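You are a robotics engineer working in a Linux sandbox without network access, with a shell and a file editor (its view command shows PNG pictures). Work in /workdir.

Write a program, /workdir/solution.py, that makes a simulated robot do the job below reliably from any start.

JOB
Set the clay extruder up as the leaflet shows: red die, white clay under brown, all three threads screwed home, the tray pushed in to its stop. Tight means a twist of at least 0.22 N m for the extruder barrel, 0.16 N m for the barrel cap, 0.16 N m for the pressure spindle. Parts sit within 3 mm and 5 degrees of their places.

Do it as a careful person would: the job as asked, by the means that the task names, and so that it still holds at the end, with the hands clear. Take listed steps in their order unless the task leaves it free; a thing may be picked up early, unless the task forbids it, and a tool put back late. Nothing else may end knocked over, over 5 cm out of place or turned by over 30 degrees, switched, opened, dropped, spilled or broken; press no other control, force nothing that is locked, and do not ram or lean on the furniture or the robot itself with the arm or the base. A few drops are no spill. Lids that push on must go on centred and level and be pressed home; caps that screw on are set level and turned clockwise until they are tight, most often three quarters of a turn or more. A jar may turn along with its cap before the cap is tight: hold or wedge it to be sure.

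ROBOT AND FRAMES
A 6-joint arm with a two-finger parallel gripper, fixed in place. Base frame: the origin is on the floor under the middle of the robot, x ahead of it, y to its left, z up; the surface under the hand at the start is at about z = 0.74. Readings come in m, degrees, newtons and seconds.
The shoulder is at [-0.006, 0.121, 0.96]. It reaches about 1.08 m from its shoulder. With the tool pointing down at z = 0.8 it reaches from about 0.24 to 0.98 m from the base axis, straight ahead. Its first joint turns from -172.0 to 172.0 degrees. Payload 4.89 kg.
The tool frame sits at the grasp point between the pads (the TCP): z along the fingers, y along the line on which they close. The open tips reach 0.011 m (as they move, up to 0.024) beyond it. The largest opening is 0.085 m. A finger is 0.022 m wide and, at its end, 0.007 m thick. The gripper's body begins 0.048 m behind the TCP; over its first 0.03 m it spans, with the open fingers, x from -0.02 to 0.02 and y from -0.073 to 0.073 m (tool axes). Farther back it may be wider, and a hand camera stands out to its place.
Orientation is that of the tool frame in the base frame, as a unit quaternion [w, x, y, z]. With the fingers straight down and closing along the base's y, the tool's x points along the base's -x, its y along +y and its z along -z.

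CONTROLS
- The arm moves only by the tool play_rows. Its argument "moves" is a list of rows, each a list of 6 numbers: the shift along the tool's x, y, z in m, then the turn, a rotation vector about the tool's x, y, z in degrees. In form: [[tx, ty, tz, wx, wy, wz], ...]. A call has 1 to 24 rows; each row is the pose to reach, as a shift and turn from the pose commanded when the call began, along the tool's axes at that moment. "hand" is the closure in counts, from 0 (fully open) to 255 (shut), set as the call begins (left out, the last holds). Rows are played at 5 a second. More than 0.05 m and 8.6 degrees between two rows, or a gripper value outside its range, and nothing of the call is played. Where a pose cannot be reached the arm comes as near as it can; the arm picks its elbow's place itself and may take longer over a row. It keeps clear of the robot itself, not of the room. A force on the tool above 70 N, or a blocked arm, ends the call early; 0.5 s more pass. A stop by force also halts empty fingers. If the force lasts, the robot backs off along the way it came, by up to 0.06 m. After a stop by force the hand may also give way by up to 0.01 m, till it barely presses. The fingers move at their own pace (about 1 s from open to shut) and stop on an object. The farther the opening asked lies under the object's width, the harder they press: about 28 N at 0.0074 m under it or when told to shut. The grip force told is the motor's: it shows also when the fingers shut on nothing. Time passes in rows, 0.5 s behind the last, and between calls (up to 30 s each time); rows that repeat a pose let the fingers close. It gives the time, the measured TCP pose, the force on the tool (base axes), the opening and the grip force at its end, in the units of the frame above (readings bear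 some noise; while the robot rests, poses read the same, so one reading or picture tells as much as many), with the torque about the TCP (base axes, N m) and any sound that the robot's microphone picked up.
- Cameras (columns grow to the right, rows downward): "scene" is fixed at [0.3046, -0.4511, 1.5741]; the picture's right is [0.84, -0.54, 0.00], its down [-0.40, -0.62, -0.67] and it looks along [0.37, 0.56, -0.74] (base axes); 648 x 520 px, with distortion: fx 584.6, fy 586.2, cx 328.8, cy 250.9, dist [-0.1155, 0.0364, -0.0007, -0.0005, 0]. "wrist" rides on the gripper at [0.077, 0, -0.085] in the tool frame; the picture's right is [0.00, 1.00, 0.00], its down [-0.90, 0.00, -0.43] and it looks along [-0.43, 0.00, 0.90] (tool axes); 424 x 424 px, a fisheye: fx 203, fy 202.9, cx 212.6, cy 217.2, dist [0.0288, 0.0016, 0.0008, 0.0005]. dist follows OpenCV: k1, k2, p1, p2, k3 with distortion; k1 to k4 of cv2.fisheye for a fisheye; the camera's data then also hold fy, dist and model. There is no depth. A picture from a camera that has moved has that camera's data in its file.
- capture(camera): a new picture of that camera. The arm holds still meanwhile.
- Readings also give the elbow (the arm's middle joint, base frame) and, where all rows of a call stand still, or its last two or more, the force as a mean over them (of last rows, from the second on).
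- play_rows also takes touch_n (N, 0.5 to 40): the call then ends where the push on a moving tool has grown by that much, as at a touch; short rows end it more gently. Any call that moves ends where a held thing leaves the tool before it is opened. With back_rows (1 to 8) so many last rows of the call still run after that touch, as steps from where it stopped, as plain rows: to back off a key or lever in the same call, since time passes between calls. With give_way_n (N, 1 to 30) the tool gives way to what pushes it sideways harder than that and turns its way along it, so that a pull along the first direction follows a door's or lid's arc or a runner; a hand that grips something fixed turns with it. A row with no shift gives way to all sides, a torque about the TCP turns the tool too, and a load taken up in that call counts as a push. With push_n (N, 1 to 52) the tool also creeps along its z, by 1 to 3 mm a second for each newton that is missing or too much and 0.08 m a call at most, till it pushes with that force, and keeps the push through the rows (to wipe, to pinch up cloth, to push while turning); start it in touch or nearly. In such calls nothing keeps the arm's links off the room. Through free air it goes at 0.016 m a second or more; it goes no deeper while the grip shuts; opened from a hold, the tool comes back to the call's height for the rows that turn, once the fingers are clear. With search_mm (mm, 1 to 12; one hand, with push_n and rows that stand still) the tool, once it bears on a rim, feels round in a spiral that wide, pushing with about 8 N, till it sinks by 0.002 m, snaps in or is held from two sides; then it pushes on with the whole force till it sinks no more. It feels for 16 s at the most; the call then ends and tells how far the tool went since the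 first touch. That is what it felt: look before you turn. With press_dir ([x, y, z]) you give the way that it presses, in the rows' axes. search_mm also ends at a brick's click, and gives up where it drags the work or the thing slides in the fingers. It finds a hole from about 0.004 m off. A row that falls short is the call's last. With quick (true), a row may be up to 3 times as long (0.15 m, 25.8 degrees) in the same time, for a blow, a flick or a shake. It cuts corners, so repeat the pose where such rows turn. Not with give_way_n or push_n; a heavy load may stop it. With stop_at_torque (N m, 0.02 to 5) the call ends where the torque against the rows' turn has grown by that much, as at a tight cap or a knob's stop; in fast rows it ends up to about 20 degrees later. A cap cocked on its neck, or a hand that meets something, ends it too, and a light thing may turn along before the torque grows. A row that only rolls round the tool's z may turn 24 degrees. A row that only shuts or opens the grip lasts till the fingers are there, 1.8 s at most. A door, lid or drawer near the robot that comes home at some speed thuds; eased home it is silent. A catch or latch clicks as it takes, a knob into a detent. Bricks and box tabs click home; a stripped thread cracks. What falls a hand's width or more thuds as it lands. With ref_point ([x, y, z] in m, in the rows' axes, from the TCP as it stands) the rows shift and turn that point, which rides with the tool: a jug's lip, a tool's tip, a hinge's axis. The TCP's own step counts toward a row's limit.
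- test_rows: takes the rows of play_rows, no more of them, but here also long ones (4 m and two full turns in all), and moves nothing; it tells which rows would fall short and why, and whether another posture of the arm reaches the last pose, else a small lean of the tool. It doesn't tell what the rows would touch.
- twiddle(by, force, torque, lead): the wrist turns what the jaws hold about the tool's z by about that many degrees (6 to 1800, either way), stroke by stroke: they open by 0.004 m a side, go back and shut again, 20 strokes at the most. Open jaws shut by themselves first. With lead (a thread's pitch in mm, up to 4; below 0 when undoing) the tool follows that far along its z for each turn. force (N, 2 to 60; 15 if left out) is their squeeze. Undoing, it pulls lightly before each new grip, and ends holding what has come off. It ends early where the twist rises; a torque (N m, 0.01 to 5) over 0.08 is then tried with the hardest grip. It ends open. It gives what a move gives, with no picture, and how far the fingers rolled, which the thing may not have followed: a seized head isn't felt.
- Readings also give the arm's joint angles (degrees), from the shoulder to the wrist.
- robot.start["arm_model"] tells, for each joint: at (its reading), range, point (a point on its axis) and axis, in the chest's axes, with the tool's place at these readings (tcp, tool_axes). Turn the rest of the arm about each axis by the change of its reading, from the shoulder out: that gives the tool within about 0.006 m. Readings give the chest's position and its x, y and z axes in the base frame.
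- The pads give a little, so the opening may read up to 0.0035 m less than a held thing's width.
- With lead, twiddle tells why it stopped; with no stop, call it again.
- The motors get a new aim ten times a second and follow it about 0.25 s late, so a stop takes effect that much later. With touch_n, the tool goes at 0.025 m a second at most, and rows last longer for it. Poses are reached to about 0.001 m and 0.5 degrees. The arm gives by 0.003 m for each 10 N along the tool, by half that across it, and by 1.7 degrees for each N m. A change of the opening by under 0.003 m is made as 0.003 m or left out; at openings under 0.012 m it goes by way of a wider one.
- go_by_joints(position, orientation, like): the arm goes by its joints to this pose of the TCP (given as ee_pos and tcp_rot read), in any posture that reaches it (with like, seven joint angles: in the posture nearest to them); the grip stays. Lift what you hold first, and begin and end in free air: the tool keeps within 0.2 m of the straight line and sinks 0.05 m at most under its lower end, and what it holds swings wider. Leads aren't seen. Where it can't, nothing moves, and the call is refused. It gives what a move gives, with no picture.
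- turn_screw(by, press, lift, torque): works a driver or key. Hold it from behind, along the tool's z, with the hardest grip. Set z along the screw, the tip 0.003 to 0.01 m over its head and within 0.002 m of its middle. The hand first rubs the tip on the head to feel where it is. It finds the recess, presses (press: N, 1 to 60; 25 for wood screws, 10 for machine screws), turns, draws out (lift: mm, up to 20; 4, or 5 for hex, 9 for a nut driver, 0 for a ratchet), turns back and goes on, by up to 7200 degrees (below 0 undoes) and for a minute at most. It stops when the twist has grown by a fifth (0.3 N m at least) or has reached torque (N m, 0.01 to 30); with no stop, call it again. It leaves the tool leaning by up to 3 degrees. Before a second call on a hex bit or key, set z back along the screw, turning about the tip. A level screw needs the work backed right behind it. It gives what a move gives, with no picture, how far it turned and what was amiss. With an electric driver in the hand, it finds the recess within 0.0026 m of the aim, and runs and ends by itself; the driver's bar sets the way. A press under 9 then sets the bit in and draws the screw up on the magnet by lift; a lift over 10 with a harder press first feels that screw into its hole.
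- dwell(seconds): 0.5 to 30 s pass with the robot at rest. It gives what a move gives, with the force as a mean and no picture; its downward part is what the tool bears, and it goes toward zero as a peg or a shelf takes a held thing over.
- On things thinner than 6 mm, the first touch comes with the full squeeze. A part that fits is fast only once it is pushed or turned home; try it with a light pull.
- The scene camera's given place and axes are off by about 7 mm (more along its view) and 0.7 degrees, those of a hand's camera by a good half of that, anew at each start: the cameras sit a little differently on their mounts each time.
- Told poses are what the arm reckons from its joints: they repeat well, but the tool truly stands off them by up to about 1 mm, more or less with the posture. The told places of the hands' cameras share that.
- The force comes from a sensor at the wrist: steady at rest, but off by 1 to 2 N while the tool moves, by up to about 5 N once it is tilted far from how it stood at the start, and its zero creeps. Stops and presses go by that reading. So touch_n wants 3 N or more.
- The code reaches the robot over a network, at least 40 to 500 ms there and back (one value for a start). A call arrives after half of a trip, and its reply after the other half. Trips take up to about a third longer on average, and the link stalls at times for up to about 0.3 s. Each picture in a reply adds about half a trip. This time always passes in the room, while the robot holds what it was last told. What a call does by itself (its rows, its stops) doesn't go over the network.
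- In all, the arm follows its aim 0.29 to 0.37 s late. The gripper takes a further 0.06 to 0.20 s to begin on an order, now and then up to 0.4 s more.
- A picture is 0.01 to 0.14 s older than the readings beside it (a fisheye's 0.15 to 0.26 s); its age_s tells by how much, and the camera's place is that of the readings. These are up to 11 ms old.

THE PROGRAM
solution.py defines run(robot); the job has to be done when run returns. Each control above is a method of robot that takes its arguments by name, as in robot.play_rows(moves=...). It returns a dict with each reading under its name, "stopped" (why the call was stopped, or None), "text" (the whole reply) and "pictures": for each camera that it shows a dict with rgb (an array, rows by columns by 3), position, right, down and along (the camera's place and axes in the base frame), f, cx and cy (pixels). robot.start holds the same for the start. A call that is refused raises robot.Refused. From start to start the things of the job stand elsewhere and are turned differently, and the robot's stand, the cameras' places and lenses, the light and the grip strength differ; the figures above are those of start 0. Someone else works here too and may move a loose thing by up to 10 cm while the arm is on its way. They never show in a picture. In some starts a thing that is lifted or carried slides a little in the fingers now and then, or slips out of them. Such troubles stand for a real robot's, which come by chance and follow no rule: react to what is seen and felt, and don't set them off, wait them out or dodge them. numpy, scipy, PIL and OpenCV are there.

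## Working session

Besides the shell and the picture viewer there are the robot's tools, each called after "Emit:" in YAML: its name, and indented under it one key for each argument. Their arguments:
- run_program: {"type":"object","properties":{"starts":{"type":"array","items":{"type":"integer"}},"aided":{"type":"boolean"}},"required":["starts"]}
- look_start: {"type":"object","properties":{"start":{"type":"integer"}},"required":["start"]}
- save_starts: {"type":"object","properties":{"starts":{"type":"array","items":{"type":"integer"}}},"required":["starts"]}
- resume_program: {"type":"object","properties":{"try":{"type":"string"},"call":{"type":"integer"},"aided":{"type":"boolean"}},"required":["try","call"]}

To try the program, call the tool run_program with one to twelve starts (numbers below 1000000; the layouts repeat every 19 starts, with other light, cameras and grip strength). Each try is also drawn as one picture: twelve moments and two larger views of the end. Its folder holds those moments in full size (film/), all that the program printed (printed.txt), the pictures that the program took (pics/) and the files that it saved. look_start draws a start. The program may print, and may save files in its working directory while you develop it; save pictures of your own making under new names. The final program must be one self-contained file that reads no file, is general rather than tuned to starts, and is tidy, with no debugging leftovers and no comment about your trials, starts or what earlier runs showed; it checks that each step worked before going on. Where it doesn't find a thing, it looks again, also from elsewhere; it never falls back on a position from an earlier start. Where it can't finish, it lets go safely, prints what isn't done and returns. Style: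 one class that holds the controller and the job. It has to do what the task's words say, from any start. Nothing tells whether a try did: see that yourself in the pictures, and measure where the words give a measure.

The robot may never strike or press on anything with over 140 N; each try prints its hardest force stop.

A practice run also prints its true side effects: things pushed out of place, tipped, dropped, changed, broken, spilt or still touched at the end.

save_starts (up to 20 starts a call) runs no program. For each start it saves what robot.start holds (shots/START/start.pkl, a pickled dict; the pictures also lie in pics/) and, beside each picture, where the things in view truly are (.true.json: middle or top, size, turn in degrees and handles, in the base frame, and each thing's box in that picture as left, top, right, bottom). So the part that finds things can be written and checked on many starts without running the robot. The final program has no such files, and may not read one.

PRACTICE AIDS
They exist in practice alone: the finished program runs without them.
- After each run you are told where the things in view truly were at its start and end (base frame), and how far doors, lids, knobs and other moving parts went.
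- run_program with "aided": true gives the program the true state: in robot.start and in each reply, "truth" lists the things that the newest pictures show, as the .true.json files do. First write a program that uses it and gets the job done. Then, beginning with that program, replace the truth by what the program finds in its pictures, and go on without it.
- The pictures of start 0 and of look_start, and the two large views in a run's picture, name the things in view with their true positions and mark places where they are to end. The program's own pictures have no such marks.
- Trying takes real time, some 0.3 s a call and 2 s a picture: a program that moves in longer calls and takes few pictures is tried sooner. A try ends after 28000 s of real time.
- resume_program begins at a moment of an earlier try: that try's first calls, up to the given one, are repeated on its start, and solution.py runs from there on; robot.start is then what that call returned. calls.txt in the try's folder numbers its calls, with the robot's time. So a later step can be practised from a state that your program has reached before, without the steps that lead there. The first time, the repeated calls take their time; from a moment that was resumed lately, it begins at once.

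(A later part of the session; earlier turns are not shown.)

```bash
cd /workdir; sed -n 1,420p dev/p3_job.py
```

```text
# ---------------------------------------------------------------- the controller and the job

class ExtruderJob:
    """Raises RuntimeError wherever a step goes wrong; the step is then tried anew."""

    def __init__(self, robot):
        self.robot = robot
        self.now = robot.start
        self.aim = self.tool()
        self.table = 0.74
        self.mount = np.zeros(6)
        self.places = {}
        self.paper = self.clutter = np.zeros((0, 3))
        self.done = []
        self.handled = set()
        self.held = None
        self.held_width = 0.0
        self.in_hand = np.eye(4)
        model = robot.start['arm_model']
        joints = np.array(model['point'])
        side = toward(model['at'][0] + 90)
        in_plane = joints - np.outer((joints - joints[0]) @ side, side)
        on_tool = np.array(model['tcp']) - joints[5]
        along_tool = on_tool @ model['axis'][6]
        self.arm = Record(base=joints[0] + robot.start['chest position'], offset=(joints[5] - joints[0]) @ side,
                          upper=np.linalg.norm(in_plane[3] - in_plane[1]),
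                          fore=np.linalg.norm(in_plane[4] - in_plane[3]),
                          wrist=np.sqrt(on_tool @ on_tool - along_tool ** 2), tool=along_tool)

    # ------------------------------------------------------------ moving

    def tool(self):
        pose = pose_at(self.now['ee_pos'])
        pose[:3, :3] = Rotation.from_quat(np.roll(self.now['tcp_rot'], -1)).as_matrix()
        return pose

    def stance(self):
        """The stance that the arm is aiming at."""
        aim, joints = self.aim, self.now['joint angles']
        roughly = joints[0] - joints[6]
        yaw = roughly + wrapped(yaw_of(aim) - roughly)
        return np.r_[aim[:3, 3], yaw, np.degrees(np.arctan2(aim[:3, 2] @ toward(yaw), -aim[2, 2]))]

    def play(self, rows, **options):
        """Plays rows and keeps track of the aim, about which the measured poses scatter."""
        self.now = self.robot.play_rows(moves=[[float(value) for value in row] for row in rows], **options)
        self.aim = self.aim @ nudge(rows[-1])
        error = change_of(np.linalg.inv(self.aim) @ self.tool())
        followed = not self.now['stopped'] and np.linalg.norm(error[:3]) < 0.0015 and np.linalg.norm(error[3:]) < 1
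        self.aim = self.aim @ nudge(error * (0.25 * np.any(rows) if followed else 1))
        if self.held and self.now['grip_width'] < self.held_width - 0.006:
            name, self.held = self.held, None
            raise RuntimeError(f'the {name} slipped out of the fingers')

    def move(self, *stances, step=0.04, **options):
        """Goes along straight lines. Tells whether it got there; only an awaited touch may stop it."""
        way = between([self.stance(), *stances], step, 7.5)
        for first in range(0, len(way), 23):
            rows = [change_of(np.linalg.inv(self.aim) @ tool_at(stance)) for stance in way[first:first + 23]]
            self.play(rows + rows[-1:], **options)
            if self.now['stopped'] and 'touch_n' in options:
                return False
            if self.now['stopped'] or 'out of reach' in self.now['text']:
                raise RuntimeError(f"the arm stopped short ({self.now['stopped'] or 'out of reach'})")
        return True

    def open_to(self, opening):
        self.held = None
        self.play([np.zeros(6)] * 2, hand=int(np.clip(round((0.085 - opening) * 3000), 0, 255)))

    def capture(self):
        picture = self.robot.capture(camera='wrist')['pictures']['wrist']
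        return make_view(picture, self.tool(), self.now['grip_width'], self.mount)

    # ------------------------------------------------------------ keeping clear

    def posture(self, stance):
        """The arm's links from the elbow to the tool's axis, or None where it doesn't reach easily."""
        arm, tool = self.arm, tool_at(stance)
        wrist = tool[:3, 3] - arm.tool * tool[:3, 2] - arm.base
        if np.hypot(*wrist[:2]) < 0.22:
            return None
        swing = heading(wrist) - np.degrees(np.arcsin(arm.offset / np.hypot(*wrist[:2])))
        out, side = toward(swing), toward(swing + 90)
        link = np.cross(tool[:3, 2], side)
        if not -0.8 < tool[:3, 2] @ side < 0.94:
            return None
        link /= np.linalg.norm(link)
        knuckle = wrist - arm.wrist * link
        fore_end = knuckle - arm.offset * side
        cosine = (fore_end @ fore_end - arm.upper ** 2 - arm.fore ** 2) / (2 * arm.upper * arm.fore)
        bend = np.arccos(np.clip(cosine, -1, 1))
        rise = (np.arctan2(fore_end @ out, fore_end[2])
                - np.arctan2(arm.fore * np.sin(bend), arm.upper + arm.fore * np.cos(bend)))
        flex = np.degrees(rise + bend + np.arctan2(link[2], link @ out))
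        roll = np.degrees(np.arctan2(-tool[:3, 0] @ np.cross(tool[:3, 2], link), -tool[:3, 0] @ link))
        roll = swing - stance[3] + wrapped(roll - swing + stance[3])
        if not (14 < np.degrees(bend) < 160 and 0 < flex < 250 and abs(roll) < 172):
            return None
        elbow = arm.upper * (np.sin(rise) * out + np.cos(rise) * UP)
        return arm.base + np.array([elbow, fore_end, knuckle, wrist])

    def others(self, *apart_from):
        return [(name, pose) for name, pose in self.places.items() if name not in apart_from]

    def obstacles(self, *apart_from):
        things = [out_of(pose, KIT[name].points) for name, pose in self.others(*apart_from)]
        return np.vstack([self.paper, self.clutter] + things)

    def clearance(self, stance, opening, obstacles, load=None):
        """The least gap between the robot, with its load, and the obstacles; -1 out of reach."""
        links = self.posture(stance)
        if links is None:
            return -1.0
        tool = tool_at(stance)
        local = into(tool, obstacles)
        near = local[(np.abs(local - (0.02, 0, -0.1)) < (0.14, 0.12, 0.23)).all(1)]
        corners = out_of(tool, np.array([c for solid in WRIST for c in product(*zip(solid.lo, solid.hi))]))
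        gaps = [0.03, corners[:, 2].min() - self.table, links[:, 2].min() - 0.06 - self.table,
                distance(fingers(opening) + WRIST, near).min(initial=1)]
        if load:
            gaps.append(distance(KIT[load[0]].solids, into(load[1], near)).min(initial=1))
        high = obstacles[obstacles[:, 2] > links[:, 2].min() - 0.09]
        for a, b in zip(links, links[1:]):
            share = np.clip((high - a) @ (b - a) / ((b - a) @ (b - a)), 0, 1)
            gaps.append(np.linalg.norm(high - a - np.outer(share, b - a), axis=1).min(initial=1) - 0.06)
        return min(gaps)

    def load(self):
        return (self.held, self.in_hand) if self.held else None

    def travel(self, goal):
        """Goes to a stance in free air by the lowest way that keeps clear of everything."""
        start, obstacles, opening = self.stance(), self.obstacles(), self.now['grip_width']
        ends = min(self.clearance(stance, opening, obstacles, self.load()) for stance in (start, goal))
        carried = out_of(self.in_hand, KIT[self.held].points) if self.held else np.array([[0, 0, 0.03]])

        def free(path, margin):
            return all(self.clearance(stance, opening, obstacles, self.load()) > margin
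                       and out_of(tool_at(stance), carried)[:, 2].min() - self.table > margin
                       for stance in between(path, 0.015, 6))

        if np.linalg.norm((goal - start)[:3]) < 0.12 and free([start, goal], min(0.015, max(ends - 0.002, 0.006))):
            return self.move(goal)
        for margin, rise, back, detour in product((0.02, 0.008), np.arange(0, 0.3, 0.03), (0, 0.07), (0, 0.2)):
            height = min(start[2], goal[2]) + rise
            first, last = (shifted(s, max(height - s[2], 0) * UP - back * toward(heading(s))) for s in (start, goal))
            middle = (first + last) / 2
            middle = shifted(middle, -detour * toward(heading(middle))) * (1, 1, 1, 1, not detour)
            way = [first, middle, last] if detour else [first, last]
            ramp = min(max(ends, -0.003) - 0.003, margin)
            if free(way, margin) and free([start, first], ramp) and free([last, goal], ramp):
                return self.move(*way, goal)
        raise RuntimeError('no clear way for the arm')

    def viewpoint(self, target, reach, yaw, tilt=0, lead=8):
        """The stance from which the camera sees the target at this reach, lead degrees off the tool's z."""
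        axes = tool_at([0, 0, 0, yaw, tilt])[:3, :3]
        ray = np.array([-np.sin(np.radians(lead)), 0, np.cos(np.radians(lead))])
        return np.r_[target - axes @ (reach * ray + LENS), yaw, tilt]

    # ------------------------------------------------------------ looking

    def on_stand(self, height, x=0.0):
        return out_of(self.places[STAND], np.array([x, 0, height]))

    def around_stand(self, x0, x1, y0, y1):
        return self.places[STAND][:2, 3:] + [[x0, x1], [y0, y1]]

    def look(self, target, reach, yaw, tilt=0, lead=0):
        """Takes a picture of the target from this viewpoint, or from the likest one that is free."""
        obstacles = self.obstacles()
        ways = ((yaw, tilt), (heading(target), 0), (heading(target), 25))
        for (yaw, tilt), farther, aside in product(ways, (0, 0.03, 0.06, 0.1), (0, 10, 20)):
            stance = self.viewpoint(target, reach + farther, yaw, tilt, lead + aside)
            if self.clearance(stance, self.now['grip_width'], obstacles) > 0.02:
                self.travel(stance)
                return self.capture()
        raise RuntimeError('no free place to look from')

    def spot_stand(self):
        """Finds the stand's plate and the leaflets roughly, from high up. Gives the views."""
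        views, high = [], self.table + 0.34
        self.move(np.r_[self.stance()[:2], high, 0, 0])
        for x, y in ((0.55, -0.1), (0.55, 0.15), (0.5, 0.4), (0.7, 0), (0.5, -0.4)):
            self.move(np.array([x, y, high, 0, 0]))
            views.append(self.capture())
            found = search(views, STAND, ((0.3, 0.95), (-0.5, 0.5)), self.table)
            if found.score > 0.4:
                break
        if found.score < 0.2:
            raise RuntimeError('the stand is not in sight')
        self.places = {STAND: pose_at([*found.pose[:2, 3], self.table], yaw_of(found.pose))}
        self.paper = leaflets(views, self.around_stand(0.08, 0.4, -0.9, 0.9), self.table)
        return views

    def find_stand(self):
        """Fits the stand and the camera's mount together, whichever way the square plate is turned."""
        views, plate = self.spot_stand(), self.on_stand(0, PLATE)
        close = [self.look(plate + 0.06 * UP, *where, lead=8) for where in (
            (0.18, 0, 30), (0.18, 70, 15), (0.18, 135, 0), (0.23, 70, -15),
            (0.23, -70, -15), (0.18, -140, 0), (0.18, -70, 15), (0.18, 0, 0))]
        wide = self.overlook(0)

        def place(x):
            for view in views + close + wide:
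                view.pose = view.told @ nudge(x[4:])
            return pose_at(plate + x[:3], yaw + x[3]) @ pose_at([-PLATE, 0, 0])

        for yaw in yaw_of(self.places[STAND]) + np.array([0, 90, -90, 180]):
            found = fit(close + wide, KIT[STAND].solids, place, [0.01, 0.01, 0.002, 5] + [0.004] * 3 + [0.4] * 3,
                        spans=(12, 10, 8, 6, 5, 4, 3, 3, 2, 2, 1.5, 1.5), gap=0.0025)
            if found.support > 0.55:
                break
        else:
            raise RuntimeError('the stand does not show clearly')
        self.places[STAND], self.table, self.mount = found.pose, found.pose[2, 3], found.x[4:]
        views += close[-1:] + wide
        self.paper = leaflets(views, self.around_stand(0.08, 0.4, -0.9, 0.9), self.table)
        self.done = [STAND]
        self.take_stock(views, 0)

    def overlook(self, wider):
        """Pictures of the table round the stand."""
        self.open_to(0.085)
        spots = ((-0.19, -0.02), (-0.19, -0.27), (0.06, -0.27), (0.06, -0.02), (0.06, 0.24), (-0.19, 0.24))
        return [self.look(self.on_stand(0) + (x - wider / 2, y + wider * np.sign(y), 0), 0.3, 0) for x, y in spots]

    def note(self, name, pose):
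        """Keeps a thing's pose, and drops the clutter that stood for it or for the die's board."""
        self.places[name] = pose
        gaps = KDTree(out_of(pose, KIT[name].points)[:, :2]).query(self.clutter[:, :2])[0]
        self.clutter = self.clutter[gaps > (0.045 if name == DIE else 0.015)]

    def likely_poses(self, name):
        """Where a thing last was, and where else but on the table it may have come to stand."""
        poses = [self.places[name]] if name in self.places else []
        if name == SPINDLE and BLOCK in self.places:
            poses.append(self.places[BLOCK] @ pose_at(IN_BLOCK))
        if name == self.to_do()[0] and (name == DIE or name in THREADS):
            poses.append(pose_at(self.on_stand(HOME[name] + THREADS.get(name, (0,))[0] / 2)))
        return poses + [pose @ pose_at([0, 0, 0], 30) for pose in poses if name == SPINDLE and stands(pose)]

    def settled(self, name, pose, views):
        """The pose set to the thing's height and pitch of rest, unless it may lie on the stand."""
        kit = KIT[name]
        footprint = into(self.places[STAND], out_of(pose, kit.points)) * (1, 1, 0)
        for pitch, height in kit.rests if distance(KIT[STAND].solids, footprint).min() > 0 else ():
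            if abs(lean(pose) - pitch) < 8 and abs(self.table + height - pose[2, 3]) < 0.007:
                resting = pose_at([*pose[:2, 3], self.table + height], yaw_of(pose), pitch)
                return examine(views, name, resting, self.others(name), settled=True).pose
        return pose

    def find(self, name, views, area):
        """Looks for a thing at its likely poses, then all over the area, and notes it if it is
        surely there. Gives the best finding in any case."""
        others, guesses = self.others(name), self.likely_poses(name)
        self.places.pop(name, None)
        likely = best_of([])
        for guess in guesses:
            if likely.score < 0.5:
                likely = best_of([likely, refine(views, name, guess, others)])
        elsewhere = search(views, name, area, self.table, others, self.paper) if likely.score < 0.5 else likely
        found = likely if likely.score > 0.25 and elsewhere.score < 0.33 else best_of([likely, elsewhere])
        if found.score > (0.25 if found is likely else 0.33):
            self.note(name, self.settled(name, found.pose, views))
        return found

    def inspect(self, name, point):
        """Looks for a thing from close by."""
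        views = [self.look(point, 0.17, 0, 0, lead) for lead in (0, 28)]
        self.find(name, views, point[:2, None] + (-0.13, 0.13))

    def take_stock(self, views, wider):
        """Finds the loose parts and what else lies about, and has a closer look where it is in doubt."""
        self.clutter = low_things(views, self.around_stand(-0.3, 0.25, -0.5, 0.6), self.table)
        for name in self.done:
            self.note(name, self.places[name])
        area = self.around_stand(-0.3 - wider, 0.3, -0.46 - wider, 0.44 + wider)
        loose = (BLOCK, TRAY, DIE, WHITE, BROWN, PISTON, CAP, SPINDLE, BARREL)
        findings = {name: self.find(name, views, area) for name in loose if name not in self.done}
        for name, found in findings.items():
            if name not in self.places and found.score > 0.1:
                with suppress(RuntimeError):
                    self.inspect(name, found.pose[:3, 3])

    # ------------------------------------------------------------ taking and putting down

    def grasp(self, name, hold, yaw, tilt):
        """The stance in which the fingers take a thing where it rests."""
        kit, pose, along = KIT[name], self.places[name], tool_at([0, 0, 0, yaw, tilt])[:3, 2]
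        if stands(pose):
            tips = pose[:3, 3] + (kit.length / 2 - kit.depth) * UP
        else:
            tips = out_of(pose, hold[1] * UP) + 0.012 * along
        too_low = self.table + 0.003 + 0.011 * abs(np.sin(np.radians(tilt))) - tips[2]
        return backed(np.r_[tips, yaw, tilt], tip_reach(hold[0]) + max(too_low, 0) / -along[2])

    def carrying(self, point, yaw, in_hand=None, pitch=0):
        """The stance that holds the load with its middle at the point, upright or at a pitch."""
        in_hand = self.in_hand if in_hand is None else in_hand
        stance = np.array([0, 0, 0, yaw, righting(in_hand) - pitch])
        return shifted(stance, point - (tool_at(stance) @ in_hand)[:3, 3])

    def tray_yaw(self, in_hand):
        """The hand's yaw that lines the tray up with the stand, if the wrist turns so far."""
        yaw = wrapped(yaw_of(self.places[STAND]) - yaw_of(tool_at(np.zeros(5)) @ in_hand))
        return next((yaw + turn for turn in (0, -360, 360) if all(
            self.posture(self.carrying(self.on_stand(HOME[TRAY], x), yaw + turn, in_hand)) is not None
            for x in (TRAY_BEFORE, TRAY_DOWN))), None)

    def grips(self, name):
        """The ways to take a part, each with a cost. Best is one that can put it in as it is held,
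        next one that can stand it up, last one that can only move it."""
        kit, pose = KIT[name], self.places[name]
        first, step = (0, 180) if name == TRAY or not stands(pose) else (0, 15) if kit.round else (30, 60)
        yaws = yaw_of(pose) + first + np.arange(-360, 541, step)
        tilts = (0, 15, 30, 38, 45, 52, 60, -15, -30, -38, -45, -52, -60)
        for (spare, hold), yaw, tilt in product(enumerate(kit.holds[:1 if stands(pose) else None]), yaws, tilts):
            turn = abs(yaw - heading(pose[:3, 3]))
            if turn < 190:
                in_hand = np.linalg.inv(tool_at(self.grasp(name, hold, yaw, tilt))) @ pose
                later = abs(righting(in_hand))
                upright = later < 66 and not spare
                ready = later < 1 and (name != TRAY or self.tray_yaw(in_hand) is not None)
                cost = (0 if ready else 8 if upright else 16) + spare + turn / 100 + max(abs(tilt), later * upright) / 10
                for gap in (0.011, 0.006):
                    yield Record(hold=hold, yaw=yaw, tilt=tilt, opening=hold[0] + 2 * gap, in_hand=in_hand,
                                 upright=upright, ready=ready, cost=cost)

    def best_grip(self, name):
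        """Weighs each grip's cost against the room that it leaves, in millimetres."""
        best, merit, obstacles = None, -np.inf, self.obstacles()
        for grip in sorted(self.grips(name), key=lambda grip: grip.cost):
            if 8 - grip.cost <= merit:
                break
            stance = self.grasp(name, grip.hold, grip.yaw, grip.tilt)
            room = 1000 * min(self.clearance(backed(stance, way), grip.opening, obstacles) for way in (0, 0.025, 0.05))
            if room > 1.5 and min(room, 8) - grip.cost > merit:
                if grip.ready or self.landing(name, grip.in_hand, grip.upright) is not None:
                    best, merit = grip, min(room, 8) - grip.cost
        if best is None:
            raise RuntimeError(f'no room to take the {name}')
        return best

    def approach(self, name):
        """Brings the open fingers close to a part, following it if it has moved. Gives the grip."""
        if name not in self.places:
            raise RuntimeError(f'the {name} is not in sight')
        for _ in range(4):
            before, grip = self.places[name], self.best_grip(name)
            self.open_to(grip.opening)
            views = [self.look(before[:3, 3], 0.17, grip.yaw)]
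            self.travel(backed(self.grasp(name, grip.hold, grip.yaw, grip.tilt), 0.05))
            views.append(self.capture())
            self.find(name, views, before[:2, 3:] + (-0.13, 0.13))
            if name in self.places:
                change = change_of(np.linalg.inv(before) @ self.places[name])
                still_there = examine(views[1:], name, self.places[name], self.others(name), 1).score > 0.2
                if still_there and np.linalg.norm(change[:3]) < 0.005 and np.linalg.norm(change[3:]) < 8:
                    grip.yaw += wrapped(yaw_of(self.places[name]) - yaw_of(before))
                    return grip
            self.places.setdefault(name, before)
        raise RuntimeError(f'the {name} does not keep its place')

    def take(self, name):
        """Picks a part up, off the stand too. Gives the grip."""
        if name == SPINDLE and name in self.places and not stands(self.places[name]):
            if BLOCK in self.places:
                self.inspect(BLOCK, self.places[BLOCK][:3, 3])
            if BLOCK not in self.places:
                raise RuntimeError(f'the {BLOCK} is not in sight')
        grip = self.approach(name)
        stance, width = self.grasp(name, grip.hold, grip.yaw, grip.tilt), grip.hold[0]
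        self.move(backed(stance, 0.045))
        if not self.move(stance, touch_n=6) and np.linalg.norm((self.stance() - stance)[:3]) > 0.003:
            raise RuntimeError(f'the fingers met something on their way to the {name}')
        self.open_to(width - 0.015)
        if abs(self.now['grip_width'] - width) > 0.005:
            raise RuntimeError(f'the fingers did not close on the {name}')
        self.in_hand = np.linalg.inv(self.tool()) @ self.places[name]
        self.in_hand[1, 3] = 0
        if name in THREADS and np.linalg.norm(self.places[name][:3, 3] - self.on_stand(HOME[name])) < 0.015:
            self.unscrew(name)
        self.held, self.held_width = name, width
        self.handled.add(name)
        nose = into(self.places[STAND], out_of(self.places.pop(name), np.array([0.062, 0, 0])))
        if name == TRAY and np.abs(nose[:2]).max() < 0.05:
            lifted = shifted(self.stance(), 0.015 * UP)
            self.move(lifted, shifted(lifted, -(nose[0] + 0.055) * self.places[STAND][:3, 0]), touch_n=10)
        self.move(shifted(self.stance(), 0.05 * UP), step=0.015)
        return grip

    def measure_load(self):
        """Sees how far the load has slid down between the fingers."""
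        views, pose = [self.capture()], self.tool() @ self.in_hand
        fits = [fit(views, KIT[self.held].solids, lambda x: pose_at((x[0] - slide) * UP) @ pose, [0.003])
                for slide in (0, 0.004, 0.008, 0.012)]
        found = max(fits, key=lambda each: each.support + 10 * each.pose[2, 3])
        if found.support > 0.3 and found.pose[2, 3] < pose[2, 3] - 0.002:
            self.in_hand = np.linalg.inv(self.tool()) @ found.pose

    def lower(self, point, yaw, over, slack):
        """Brings the upright load some way over the point and lowers it until its middle is no more
        than the slack above it, feeling round for the opening if it meets a rim."""
        def too_high():
            return (self.tool() @ self.in_hand)[2, 3] - point[2] > slack

        self.travel(self.carrying(point + over * UP, yaw))
        self.measure_load()
        self.move(self.carrying(point - 0.003 * UP, yaw), touch_n=4)
        if too_high():
            self.play([np.zeros(6)] * 4, push_n=8, search_mm=5, press_dir=(-self.aim[2, :3]).tolist())
            self.measure_load()
        if too_high():
            raise RuntimeError(f'the {self.held} does not go in')

    def release(self):
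```

```bash
cd /workdir; sed -n 420,640p dev/p3_job.py
```

```text
    def release(self):
        """Opens the fingers and draws them back."""
        name, pose = self.held, self.tool() @ self.in_hand
        self.open_to(self.now['grip_width'] + 0.016)
        self.places[name] = pose_at(pose[:3, 3], yaw_of(pose), 0 if stands(pose) else lean(pose))
        self.move(backed(self.stance(), 0.06))

    def landing(self, name, in_hand, upright):
        """The stance that sets a part down where there is room, near the hand and the stand, or
        None. The spindle stands only in its block. What is laid down must be easy to stand up."""
        kit, obstacles, here = KIT[name], self.obstacles(name), self.stance()
        pitch = 0 if upright else 90 * np.sign(righting(in_hand))
        if name == SPINDLE and upright and BLOCK in self.places:
            spots = [out_of(self.places[BLOCK], IN_BLOCK)]
        else:
            spots = level_grid(self.around_stand(-0.22, 0.12, -0.36, 0.32), self.table, 0.03).reshape(-1, 3)
            lane = distance(TRAY_LANE, into(self.places[STAND], spots + 0.03 * UP))
            spots = spots[(lane > 0.06) | (name == TRAY or TRAY in self.done)]
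            room = KDTree(obstacles[:, :2]).query(spots[:, :2])[0]
            ways = np.linalg.norm(spots - here[:3], axis=1) + np.linalg.norm(spots - self.on_stand(0), axis=1)
            order = np.argsort(ways - 8 * np.minimum(room, 0.09))
            spots = spots[order[room[order] > 0.06][:50]] - out_of(pose_at([0, 0, 0], 0, pitch), kit.points)[:, 2].min() * UP
        best = -yaw_of(tool_at(np.zeros(5)) @ in_hand) if name == TRAY else here[3]
        yaws = sorted(range(-180, 181, 15), key=lambda yaw: abs(yaw - best))
        for margin, spot, yaw in product((0.012, 0.005), spots, yaws):
            stance = self.carrying(spot, yaw, in_hand, pitch)
            needed = [stance] if upright else [stance, np.r_[stance[:4], -pitch / 2]]
            if all(self.clearance(backed(each, way), kit.width + 0.018, obstacles) > margin
                   for each in needed for way in (0, 0.06)):
                return stance
        return None

    def set_down(self, upright):
        stance = self.landing(self.held, self.in_hand, upright)
        if stance is None:
            raise RuntimeError(f'no room to put the {self.held} down')
        if self.held == SPINDLE and upright:
            self.lower((tool_at(stance) @ self.in_hand)[:3, 3], stance[3], 0.05, 0.008)
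        else:
            self.travel(shifted(stance, 0.03 * UP))
            self.move(shifted(stance, -0.012 * UP), touch_n=4)
        self.release()

    def fetch(self, name):
        """Takes a part from straight above, after standing it somewhere else if need be."""
        for _ in range(4):
            grip = self.take(name)
            if grip.ready:
                return
            self.set_down(grip.upright)
        raise RuntimeError(f'the {name} cannot be taken from above')

    # ------------------------------------------------------------ the steps

    def is_home(self, name):
        """Looks at a part on the stand from two sides. Tells whether it sits in its place."""
        home = pose_at(self.on_stand(HOME[name], TRAY_HOME * (name == TRAY)), yaw_of(self.places[STAND]))
        top = home[:3, 3] + KIT[name].length / 2 * UP
        views = [self.look(top, 0.15, yaw_of(home) + turn, 20, 15) for turn in (40, -40)]
        found = examine(views, name, home, self.others(name))
        return found.score > 0.25 and np.linalg.norm(found.pose[:3, 3] - home[:3, 3]) < 0.0022

    def put_tray(self):
        for name, pose in self.others(STAND, BLOCK, TRAY):
            if distance(TRAY_LANE, into(self.places[STAND], out_of(pose, KIT[name].points))).min() < 0.003:
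                self.set_down(self.take(name).upright)
        if not self.tray_on_rails():
            self.fetch(TRAY)
            before = self.carrying(self.on_stand(HOME[TRAY], TRAY_BEFORE), self.tray_yaw(self.in_hand))
            self.travel(shifted(before, 0.03 * UP))
            self.move(shifted(before, 0.001 * UP), touch_n=3)
            inside = shifted(self.stance(), (TRAY_DOWN - TRAY_BEFORE) * self.places[STAND][:3, 0])
            if not self.move(inside, touch_n=15):
                raise RuntimeError('the tray does not slide between its rails')
            self.release()
        self.push_tray()

    def tray_on_rails(self):
        if TRAY not in self.places:
            return False
        x, y, _, _, _, turn = change_of(np.linalg.inv(self.places[STAND]) @ self.places[TRAY])
        return -0.1 < x < 0 and abs(y) < 0.004 and abs(turn) < 4

    def push_tray(self):
        """Pushes the tray along its rails by its handle until it meets the stop."""
        stand = self.places[STAND]

        def behind(x, height=0.025):
            return backed(np.r_[self.on_stand(height, x - 0.049), yaw_of(stand), 12], tip_reach(0.02))

        start = into(stand, self.places[TRAY][:3, 3])[0] - 0.008
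        self.open_to(0.02)
        self.travel(behind(start, 0.06))
        self.move(behind(start), touch_n=5)
        self.move(behind(TRAY_HOME + 0.008), touch_n=6)
        end = TRAY_HOME + (self.tool()[:3, 3] - behind(TRAY_HOME)[:3]) @ stand[:3, 0]
        self.places[TRAY] = pose_at(self.on_stand(HOME[TRAY], end), yaw_of(stand))
        self.move(behind(end - 0.008), behind(end - 0.012, 0.08))
        if abs(end - TRAY_HOME) > 0.0025:
            raise RuntimeError('the tray did not come to its stop')

    def put_die(self):
        self.fetch(DIE)
        self.lower(self.on_stand(HOME[DIE]), 0, 0.025, 0.0037)
        self.release()
        if not self.is_home(DIE):
            raise RuntimeError('the die does not lie in its seat')

    def shows_in_barrel(self, name):
        """Whether the part is the topmost thing in the barrel, whose walls take on its hue."""
        view = self.look(self.on_stand(MOUTH), 0.135, 0, lead=2)
        tints = sample(view.tint, project(view, self.on_stand(MOUTH) + filling([tube(24, 0, 0)], 0.002)))
        reddish, yellowish = np.percentile(tints[:, 1], 70), np.median(tints[:, 2])
        return name == (PISTON if yellowish > 0.7 else BROWN if reddish > 0.4 else DIE if reddish > 0.22 else WHITE)

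    def drop_in(self, name):
        """A part that was in the hand and is nowhere about may have fallen in already."""
        if name in self.places or name not in self.handled:
            kit = KIT[name]
            sticks_out = kit.length - kit.depth
            self.fetch(name)
            self.lower(self.on_stand(MOUTH + kit.length / 2 - sticks_out), 0, sticks_out + 0.022, sticks_out - 0.002)
            self.release()
        if not self.shows_in_barrel(name):
            raise RuntimeError(f'the {name} does not show in the barrel')
        self.places[name] = pose_at(self.on_stand(HOME[name]))

    def twiddle(self, by, torque):
        self.now = self.robot.twiddle(by=by, force=28, torque=torque, lead=float(1000 * PITCH * np.sign(by)))
        self.aim = self.tool()

    def screw_in(self, name):
        """Sets a part on its thread and turns it until it is tight, which must take all its turns."""
        way, torque = THREADS[name]
        self.fetch(name)
        yaw, seat = heading(self.on_stand(0)) + 120, self.on_stand(HOME[name] + way)
        self.lower(seat, yaw, 0.03, 0.003)
        self.held, self.places[name], turned = None, pose_at(self.on_stand(HOME[name])), 0
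        for _ in range(2):
            self.play([[0, 0, 0, 0, 0, 12 * (row + 1)] for row in range(11)], push_n=6, stop_at_torque=0.2)
            turned += 132
            if self.now['stopped']:
                raise RuntimeError(f'the {name} binds on its thread')
        for _ in range(5):
            self.twiddle(1800, torque)
            turned += self.now['fingers rolled']
            if 'rose to the torque' in self.now['text']:
                break
        else:
            raise RuntimeError(f'the {name} does not tighten')
        if turned / 360 * PITCH < way - 0.0015:
            raise RuntimeError(f'the {name} is tight before it is home')
        self.open_to(KIT[name].width + 0.02)
        self.move(backed(self.stance(), 0.06))

    def unscrew(self, name):
        """Undoes the part between the fingers, which then hold it."""
        for _ in range(4):
            self.twiddle(-1800, 0.6)
            if self.now['grip_width'] < KIT[name].width + 0.005:
                return
        raise RuntimeError(f'the {name} does not come off')

    def let_go(self):
        """Puts down what the hand holds and draws it back."""
        if self.held:
            self.move(shifted(self.stance(), 0.04 * UP))
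            self.set_down(abs(righting(self.in_hand)) < 25)
        else:
            self.open_to(min(self.now['grip_width'] + 0.016, 0.085))
            if self.posture(backed(self.stance(), 0.05)) is not None:
                self.move(backed(self.stance(), 0.05))

    def put_in(self, name):
        if name == TRAY:
            self.put_tray()
        elif name == DIE:
            self.put_die()
        elif name in THREADS:
            self.screw_in(name)
        else:
            self.drop_in(name)

    def to_do(self):
        return [name for name in (STAND, *HOME) if name not in self.done]

    def advance(self, failures):
        """Does the next step; after a failure it first frees the hand and looks round again."""
        name = self.to_do()[0]
        if failures:
            self.let_go()
        if name == STAND:
            return self.find_stand()
        if failures:
            wider = 0.06 * ((failures - 1) % 3)
            self.take_stock(self.overlook(wider), wider)
        self.put_in(name)
        self.done.append(name)

    def run(self):
        failures = 0
        while self.to_do() and failures < 6:
            try:
                self.advance(failures)
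                failures = 0
            except (RuntimeError, self.robot.Refused) as trouble:
                print(f'Trouble with the {self.to_do()[0]}: {trouble}')
                failures += 1
        if self.to_do():
            print('Not done:', ', '.join(self.to_do()))
            with suppress(RuntimeError, self.robot.Refused):
                self.let_go()
        else:
            print('The extruder is set up.', self.is_home(TRAY))
            self.travel(np.r_[self.on_stand(0.3, -0.2), 0, 0])


def run(robot):
    ExtruderJob(robot).run()
```

```bash
cd /workdir; cat dev/p2_vision.py
```

```text
# ---------------------------------------------------------------- pictures

CONTRAST = np.array([[0.3, 0.5, 0.2], [1.2, -1.2, 0.0], [-0.5, -0.5, 1.0]], np.float32)

# A tint is the logarithm of the brightness, of red over green and of green over blue.
TINT = np.array([[1 / 3, 1 / 3, 1 / 3], [1, -1, 0], [0, 1, -1]], np.float32)
COLOURS = {
    'table': ((-0.1, 0.0, 0.0), (0.5, 0.1, 0.13)),
    'metal': ((0.2, 0.01, -0.02), (0.95, 0.14, 0.17)),
    'white': ((0.7, 0.03, 0.04), (0.47, 0.12, 0.15)),
    'black': ((-1.6, 0.0, -0.02), (1.05, 0.25, 0.28)),
    'green': ((-0.55, -0.22, 0.16), (0.8, 0.15, 0.18)),
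    'wood': ((0.2, 0.16, 0.22), (0.7, 0.11, 0.14)),
    'red': ((-0.35, 0.85, 0.1), (0.9, 0.38, 0.22)),
    'brown': ((-0.4, 0.54, 0.36), (0.75, 0.2, 0.19)),
    'orange': ((-0.5, 0.8, 0.72), (0.9, 0.28, 0.38)),
    'brass': ((-0.3, 0.26, 0.98), (1.3, 0.22, 0.6)),
}


def project(view, points):
    local = into(view.pose, points)
    off_axis = np.hypot(local[..., 0], local[..., 1]) + 1e-12
    angle = np.arctan2(off_axis, local[..., 2])
    scale = angle * np.polyval([*view.dist[3::-1], 1], angle ** 2) / off_axis
    return local[..., :2] * scale[..., None] * view.focal + view.centre


def sample(image, pixels, how=cv2.INTER_LINEAR):
    flat = pixels.reshape(-1, 2).astype(np.float32)
    padded = np.vstack([flat, np.zeros((512 - len(flat) % 512, 2), np.float32)]).reshape(-1, 512, 2)
    values = cv2.remap(image, padded, None, how, borderMode=cv2.BORDER_REPLICATE)
    return values.reshape((-1,) + image.shape[2:])[:len(flat)].reshape(pixels.shape[:-1] + image.shape[2:])


def shows(view, points, others=()):
    """Which points lie in the picture, hidden neither by the hand nor by other things."""
    eye = view.pose[:3, 3]
    shown = np.linalg.norm(project(view, points) - view.centre, axis=1) < 0.465 * min(view.image.shape[:2])
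    shown &= ~hidden(view.hand, into(view.tool, points), into(view.tool, eye), 0.0015)
    for name, pose in others:
        shown &= ~hidden(KIT[name].solids, into(pose, points), into(pose, eye))
    return shown


def edge_marks(view, solids, pose, gap, others=()):
    """The model's edge points that the view shows: in the model, in the picture, their normals there."""
    points, directions = outline(solids, into(pose, view.pose[:3, 3]), gap)
    shown = shows(view, out_of(pose, points), others)
    points, directions = points[shown], directions[shown]
    pixels = project(view, out_of(pose, points))
    along = (project(view, out_of(pose, points + 1e-4 * directions)) - pixels) * gap / 1e-4
    spacing = np.linalg.norm(along, axis=1) + 1e-9
    return Record(points=points, pixels=pixels, normals=along[:, ::-1] * (1, -1) / spacing[:, None],
                  weights=np.minimum(spacing / 2.5, 1))


def nearest_edges(view, marks, span):
    """For each mark, how far along its normal the picture has an edge that runs its way, and the contrast."""
    steps = np.arange(-span - 1.5, span + 1.51, 0.5)
    normals = marks.normals[:, None, None]
    pixels = (marks.pixels[:, None, None] + steps[:, None, None] * normals
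              + np.array([[-1], [0], [1]]) * normals[..., ::-1] * (1, -1))
    strips = sample(view.image, pixels, cv2.INTER_CUBIC)
    slopes = np.linalg.norm((strips[:, 4:] - strips[:, :-4]).mean(2), axis=2)
    askew = np.linalg.norm(strips[:, 3:-3, 2] - strips[:, 3:-3, 0], axis=2)
    before, here, after, steps = slopes[:, :-2], slopes[:, 1:-1], slopes[:, 2:], steps[3:-3]
    merit = np.sqrt(here) * (here >= before) * (here > after) * (askew < 0.7 * here) * np.exp(-(steps / span) ** 2)
    best = np.arange(len(merit)), merit.argmax(1)
    bend = np.minimum(before[best] - 2 * here[best] + after[best], -1e-6)
    found = merit[best] > 0
    return found * (steps[best[1]] + 0.25 * (before[best] - after[best]) / bend), found * here[best]


def fit(views, solids, place, freedom, spans=(5, 4, 3, 2, 2, 1.5, 1.5), gap=0.0015, others=()):
    """Fits a model's edges to the views. place(x) gives the model's pose for the unknowns x, which
    start at zero and are expected within the freedom. support is the share of edges borne out."""
    freedom = np.array(freedom, float)
    x = np.zeros(len(freedom))
    for span in spans:
        pose = place(x * freedom)
        marks = [edge_marks(view, solids, pose, gap, others) for view in views]
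        offsets, contrasts = np.hstack([nearest_edges(view, m, span) for view, m in zip(views, marks)])
        spacing = np.concatenate([m.weights for m in marks])
        weights = spacing * np.clip((contrasts - 0.04) / 0.15, 0, 1)
        slopes = []
        for change in np.eye(len(x)) * 1e-3:
            moved = place((x + change) * freedom)
            slopes.append(np.concatenate([((project(view, out_of(moved, m.points)) - m.pixels) * m.normals).sum(1)
                                          for view, m in zip(views, marks)]) / 1e-3)
        slopes, step = np.array(slopes), np.zeros(len(x))
        for _ in range(8):
            errors = offsets - step @ slopes
            trust = 4 * weights / (1 + (errors / (0.3 * span)) ** 2) ** 2
            step = np.linalg.solve(slopes * trust @ slopes.T + np.eye(len(x)), slopes @ (trust * offsets) - x)
        x += step
    borne_out = spacing @ ((np.abs(errors) < 1) & (contrasts > 0.06))
    return Record(x=x * freedom, pose=place(x * freedom), support=borne_out / max(spacing.sum(), 10))


def make_view(picture, tool, opening, mount):
    """A wrist picture with its colours taken relative to the grey of the table."""
    rgb = np.asarray(picture['rgb'], np.float32)
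    pixels = rgb[:len(rgb) * 2 // 3].reshape(-1, 3)
    grey = pixels[(pixels.mean(1) > 35) & (np.ptp(pixels, axis=1) < 0.3 * pixels.mean(1))]
    rgb = rgb / np.float32(np.percentile(grey, 45, axis=0) if len(grey) else 100)
    told = pose_at(picture['position'])
    told[:3, :3] = Rotation.from_matrix(np.c_[picture['right'], picture['down'], picture['along']]).as_matrix()
    return Record(image=rgb @ CONTRAST.T, tint=np.log(cv2.blur(rgb, (2, 2)) * 0.95 + 0.05) @ TINT.T,
                  told=told, pose=told @ nudge(mount), tool=tool, hand=fingers(opening) + WRIST[:2],
                  dist=np.array(picture['dist'], float), focal=np.array([picture['f'], picture['fy']]),
                  centre=np.array([picture['cx'], picture['cy']]))


def likeness(tints, colour):
    middle, spread = COLOURS[colour]
    return np.exp(-0.5 * (((tints - middle) / spread) ** 2).sum(-1) ** 2)


def colour_at(views, points, colour, others=()):
    """How well the colour shows at the points."""
    tints = np.vstack([sample(view.tint, project(view, points[shows(view, points, others)])) for view in views])
    return likeness(tints, colour).sum() / max(len(tints), 1)


def colour_match(views, name, pose, others=()):
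    """How well the thing's colour shows on its main body, and not round about it."""
    kit, middle = KIT[name], (KIT[name].solids[0].lo + KIT[name].solids[0].hi) / 2
    body = filling(kit.solids[:1], 0.004) - middle
    match = colour_at(views, out_of(pose, middle + 0.8 * body), kit.colour, others)
    if name == TRAY:
        match *= 0.4 + 0.6 * colour_at(views, out_of(pose, HANDLE_TOP), kit.colour, others)
    around = []
    for view in views if kit.colour != 'metal' else []:
        eye, near = into(pose, view.pose[:3, 3]), middle + 1.6 * body
        beside = near[~hidden(kit.solids, 2 * near - eye, eye, 0.002)]
        around.append(colour_at([view], out_of(pose, beside), kit.colour, others))
    return match * (1 - np.mean(around or 0))


def examine(views, name, guess, others=(), fewest=2, settled=False):
    """Fits a resting thing's pose to the nearest views that show it; score says how well it agrees.
    A settled thing keeps the height and pitch of the guess."""
    mark = out_of(guess, HANDLE_TOP.mean(0) * (name == TRAY))
    views = sorted((view for view in views if shows(view, mark[None], others)[0]),
                   key=lambda view: np.linalg.norm(view.pose[:3, 3] - guess[:3, 3]))[:4]
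    if len(views) < fewest:
        return Record(pose=guess, score=0.0)
    lying, free, yaw = not stands(guess), not settled, yaw_of(guess)
    found = fit(views, KIT[name].solids, lambda x: pose_at(guess[:3, 3] + x[:3], yaw + x[4], lean(guess) + x[3]),
                [0.005, 0.005, 0.003 * free, 3 * lying * free, 5 * (lying or not KIT[name].round)],
                gap=0.002, others=others)
    resting = np.exp(-(found.x[2] / 0.009) ** 4 - (found.x[3] / 16) ** 4)
    colour = colour_match(views, name, found.pose, others)
    return Record(pose=found.pose, score=found.support * resting * colour ** 0.7)


def best_of(findings):
    return max(findings, key=lambda found: found.score, default=Record(pose=None, score=0.0))


def level_grid(area, level, cell):
    return np.dstack(np.meshgrid(np.arange(*area[0], cell), np.arange(*area[1], cell), level, indexing='ij'))


def summed(layer, offsets, weights):
    """For each cell of a map, the weighted sum of the cells at these offsets from it."""
    cells = np.round(offsets[:, :2]).astype(int)
    kernel = np.zeros(2 * np.abs(cells).max(0) + 1, np.float32)
    np.add.at(kernel, tuple((cells + np.abs(cells).max(0)).T), weights)
    return cv2.filter2D(layer, -1, kernel, borderType=cv2.BORDER_CONSTANT)


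def overhead(views, grid, colour):
    """Maps over a level grid, mostly from the steepest views: the colour's likeness, and the
    strength and direction of edges (as the cosine and sine of twice their angle)."""
    maps, total = 0, 1e-9
    for view in views:
        pixels, ray = project(view, grid), view.pose[:3, 3] - grid
        shown = shows(view, grid[::4, ::4].reshape(-1, 3)).reshape(grid[::4, ::4].shape[:2])
        shown = cv2.resize(cv2.erode(np.float32(shown), np.ones((3, 3))), grid.shape[1::-1])
        weight = (shown * (ray[..., 2] / np.linalg.norm(ray, axis=2)) ** 12)[..., None]
        dx, dy = np.gradient(cv2.GaussianBlur(sample(view.image, pixels), (0, 0), 0.6), axis=(0, 1))
        edges = np.dstack([(dy * dy - dx * dx).sum(2), (-2 * dx * dy).sum(2)])
        edges /= (dx * dx + dy * dy).sum(2)[..., None] + 0.04 ** 2
        maps = maps + weight * np.dstack([likeness(sample(view.tint, pixels), colour), edges])
        total = total + weight
    return cv2.GaussianBlur(np.float32(maps / total), (0, 0), 0.8)


def proposals(views, name, area, pitch, height, taken):
    """The likeliest poses of a thing that rests at this pitch and height, away from the taken points."""
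    kit, cell = KIT[name], 0.0025
    top = kit.solids[0].hi[2]
    level = height + (max(0.6 * top, top - 0.005) if pitch == 0 else 0)
    grid = level_grid(area, level, cell)
    free = KDTree(taken[:, :2]).query(grid[..., :2], distance_upper_bound=0.006)[0] > 0.006
    maps = overhead(views, grid, kit.colour) * free[..., None]
    yaws = [0] if kit.round and pitch % 180 == 0 else range(0, 360, 8)
    points, directions = outline(kit.solids, into(pose_at([0, 0, 0], 0, pitch), 5 * UP), cell / 2)
    body, scores = filling(kit.solids[:1], cell), []
    if kit.round and pitch:
        shading = body[np.linspace(0, len(body) - 1, len(points)).astype(int)]
        points, directions = np.vstack([points, shading]), np.vstack([directions, 0 * shading + UP])
    for yaw in yaws:
        pose = pose_at([0, 0, 0], yaw, pitch)
        x, y, _ = out_of(pose, directions).T
        rim, inside = out_of(pose, points) / cell, out_of(pose, body) / cell
        edges = summed(maps[..., 1], rim, x * x - y * y) + summed(maps[..., 2], rim, 2 * x * y)
        scores.append(free * np.maximum(edges, 0) / (x * x + y * y).sum() * summed(maps[..., 0], inside, 1 / len(body)))
    scores, poses = np.array(scores), []
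    for _ in range(4 if len(yaws) == 1 else 12):
        turn, i, j = np.unravel_index(scores.argmax(), scores.shape)
        if scores[turn, i, j] > 0.02:
            poses.append(pose_at([*grid[i, j, :2], height], yaws[turn], pitch))
        alike = np.abs(wrapped(np.array(yaws) - yaws[turn])) < 25
        scores[alike, max(i - 4, 0):i + 5, max(j - 4, 0):j + 5] = 0
    return poses


def refine(views, name, guess, others=()):
    """Fits from the guess and again from round about it, as a fit may cling to the wrong edges."""
    best = examine(views, name, guess, others)
    changes = np.diag((0.005, 0.006, 6))[:2 if KIT[name].round and stands(guess) else 3]
    changes = [*changes, *-changes]
    for scale in (1.8, 1):
        middle, yaw = np.r_[best.pose[:2, 3], guess[2, 3]], yaw_of(best.pose)
        for along, across, turn in scale * np.array(changes):
            other = pose_at(middle + along * toward(yaw) + across * toward(yaw + 90), yaw + turn, lean(guess))
            best = best_of([best, examine(views, name, other, others)])
    return best


def search(views, name, area, table, others=(), paper=np.zeros((0, 3))):
    """The best fitting pose of a thing that rests anywhere in the area, with its score."""
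    taken = np.vstack([paper] + [out_of(pose, filling(KIT[other].solids[:1 if other == STAND else None]))
                                 for other, pose in others])
    guesses = [guess for pitch, height in KIT[name].rests
               for guess in proposals(views, name, area, pitch, table + height, taken)]
    if name == TRAY:
        guesses += [guess @ pose_at([0.024, 0, 0], 180) for guess in guesses]
    guesses.sort(key=lambda guess: -examine(views, name, guess, others).score)
    return best_of(refine(views, name, guess, others) for guess in guesses[:2])


def readings(views, layers, points):
    """What each view's layer shows at the points; nan where it doesn't show them."""
    return np.array([np.where(shows(view, points), sample(layer, project(view, points)), np.nan)
                     for view, layer in zip(views, layers)])


def leaflets(views, area, table):
    """Points on the leaflets, which slope up and away from long, bright edges on the table."""
    cell, points = 0.005, [np.zeros((0, 3))]
    grid = level_grid(area, table, cell)
    bright = readings(views, [view.tint[..., 0] for view in views], grid.reshape(-1, 3)).reshape(-1, *grid.shape[:2])
    steps = np.clip(np.pad(bright[:, 4:] - bright[:, :-4], ((0, 0), (3, 1), (0, 0))), -0.1, 0.4)
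    evidence = np.nansum(steps - 0.15, 0) / np.maximum(np.isfinite(steps).sum(0), 1)
    yaws, along = np.arange(-20, 21), np.arange(-0.21, 0.211, cell)
    scores = np.array([summed(evidence, np.outer(along, toward(yaw + 90)) / cell, 1 / len(along)) for yaw in yaws])
    while scores.max() > 0.07:
        turn, i, j = np.unravel_index(scores.argmax(), scores.shape)
        face = pose_at(grid[i, j] - 0.008 * toward(yaws[turn]), yaws[turn], 20)
        points.append(out_of(face, filling([box(0, 0, -230, 230, 0, 285)], 0.012)))
        scores[:, :, max(j - len(along), 0):j + len(along)] = 0
    return np.unique(np.vstack(points), axis=0)


def low_things(views, area, table):
    """Points that may belong to things on the table: no view shows bare table behind them."""
    bare = []
    for view in views:
        bright = np.uint8(np.clip(view.tint[..., 0] * 80 + 128, 0, 255))
        bare.append(likeness(view.tint, 'table') * (bright < cv2.medianBlur(bright, 61) + 18.0))
    points, found = level_grid(area, table, 0.005).reshape(-1, 3), []
    for rise in (0.008, 0.01, 0.012, 0.015, 0.02):
        points = points + rise * UP
        seen = readings(views, [np.float32(layer) for layer in bare], points)
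        points = points[(np.isfinite(seen).sum(0) > 1) & ~(seen > 0.35).any(0)]
        found.append(points)
    return np.vstack(found)
```

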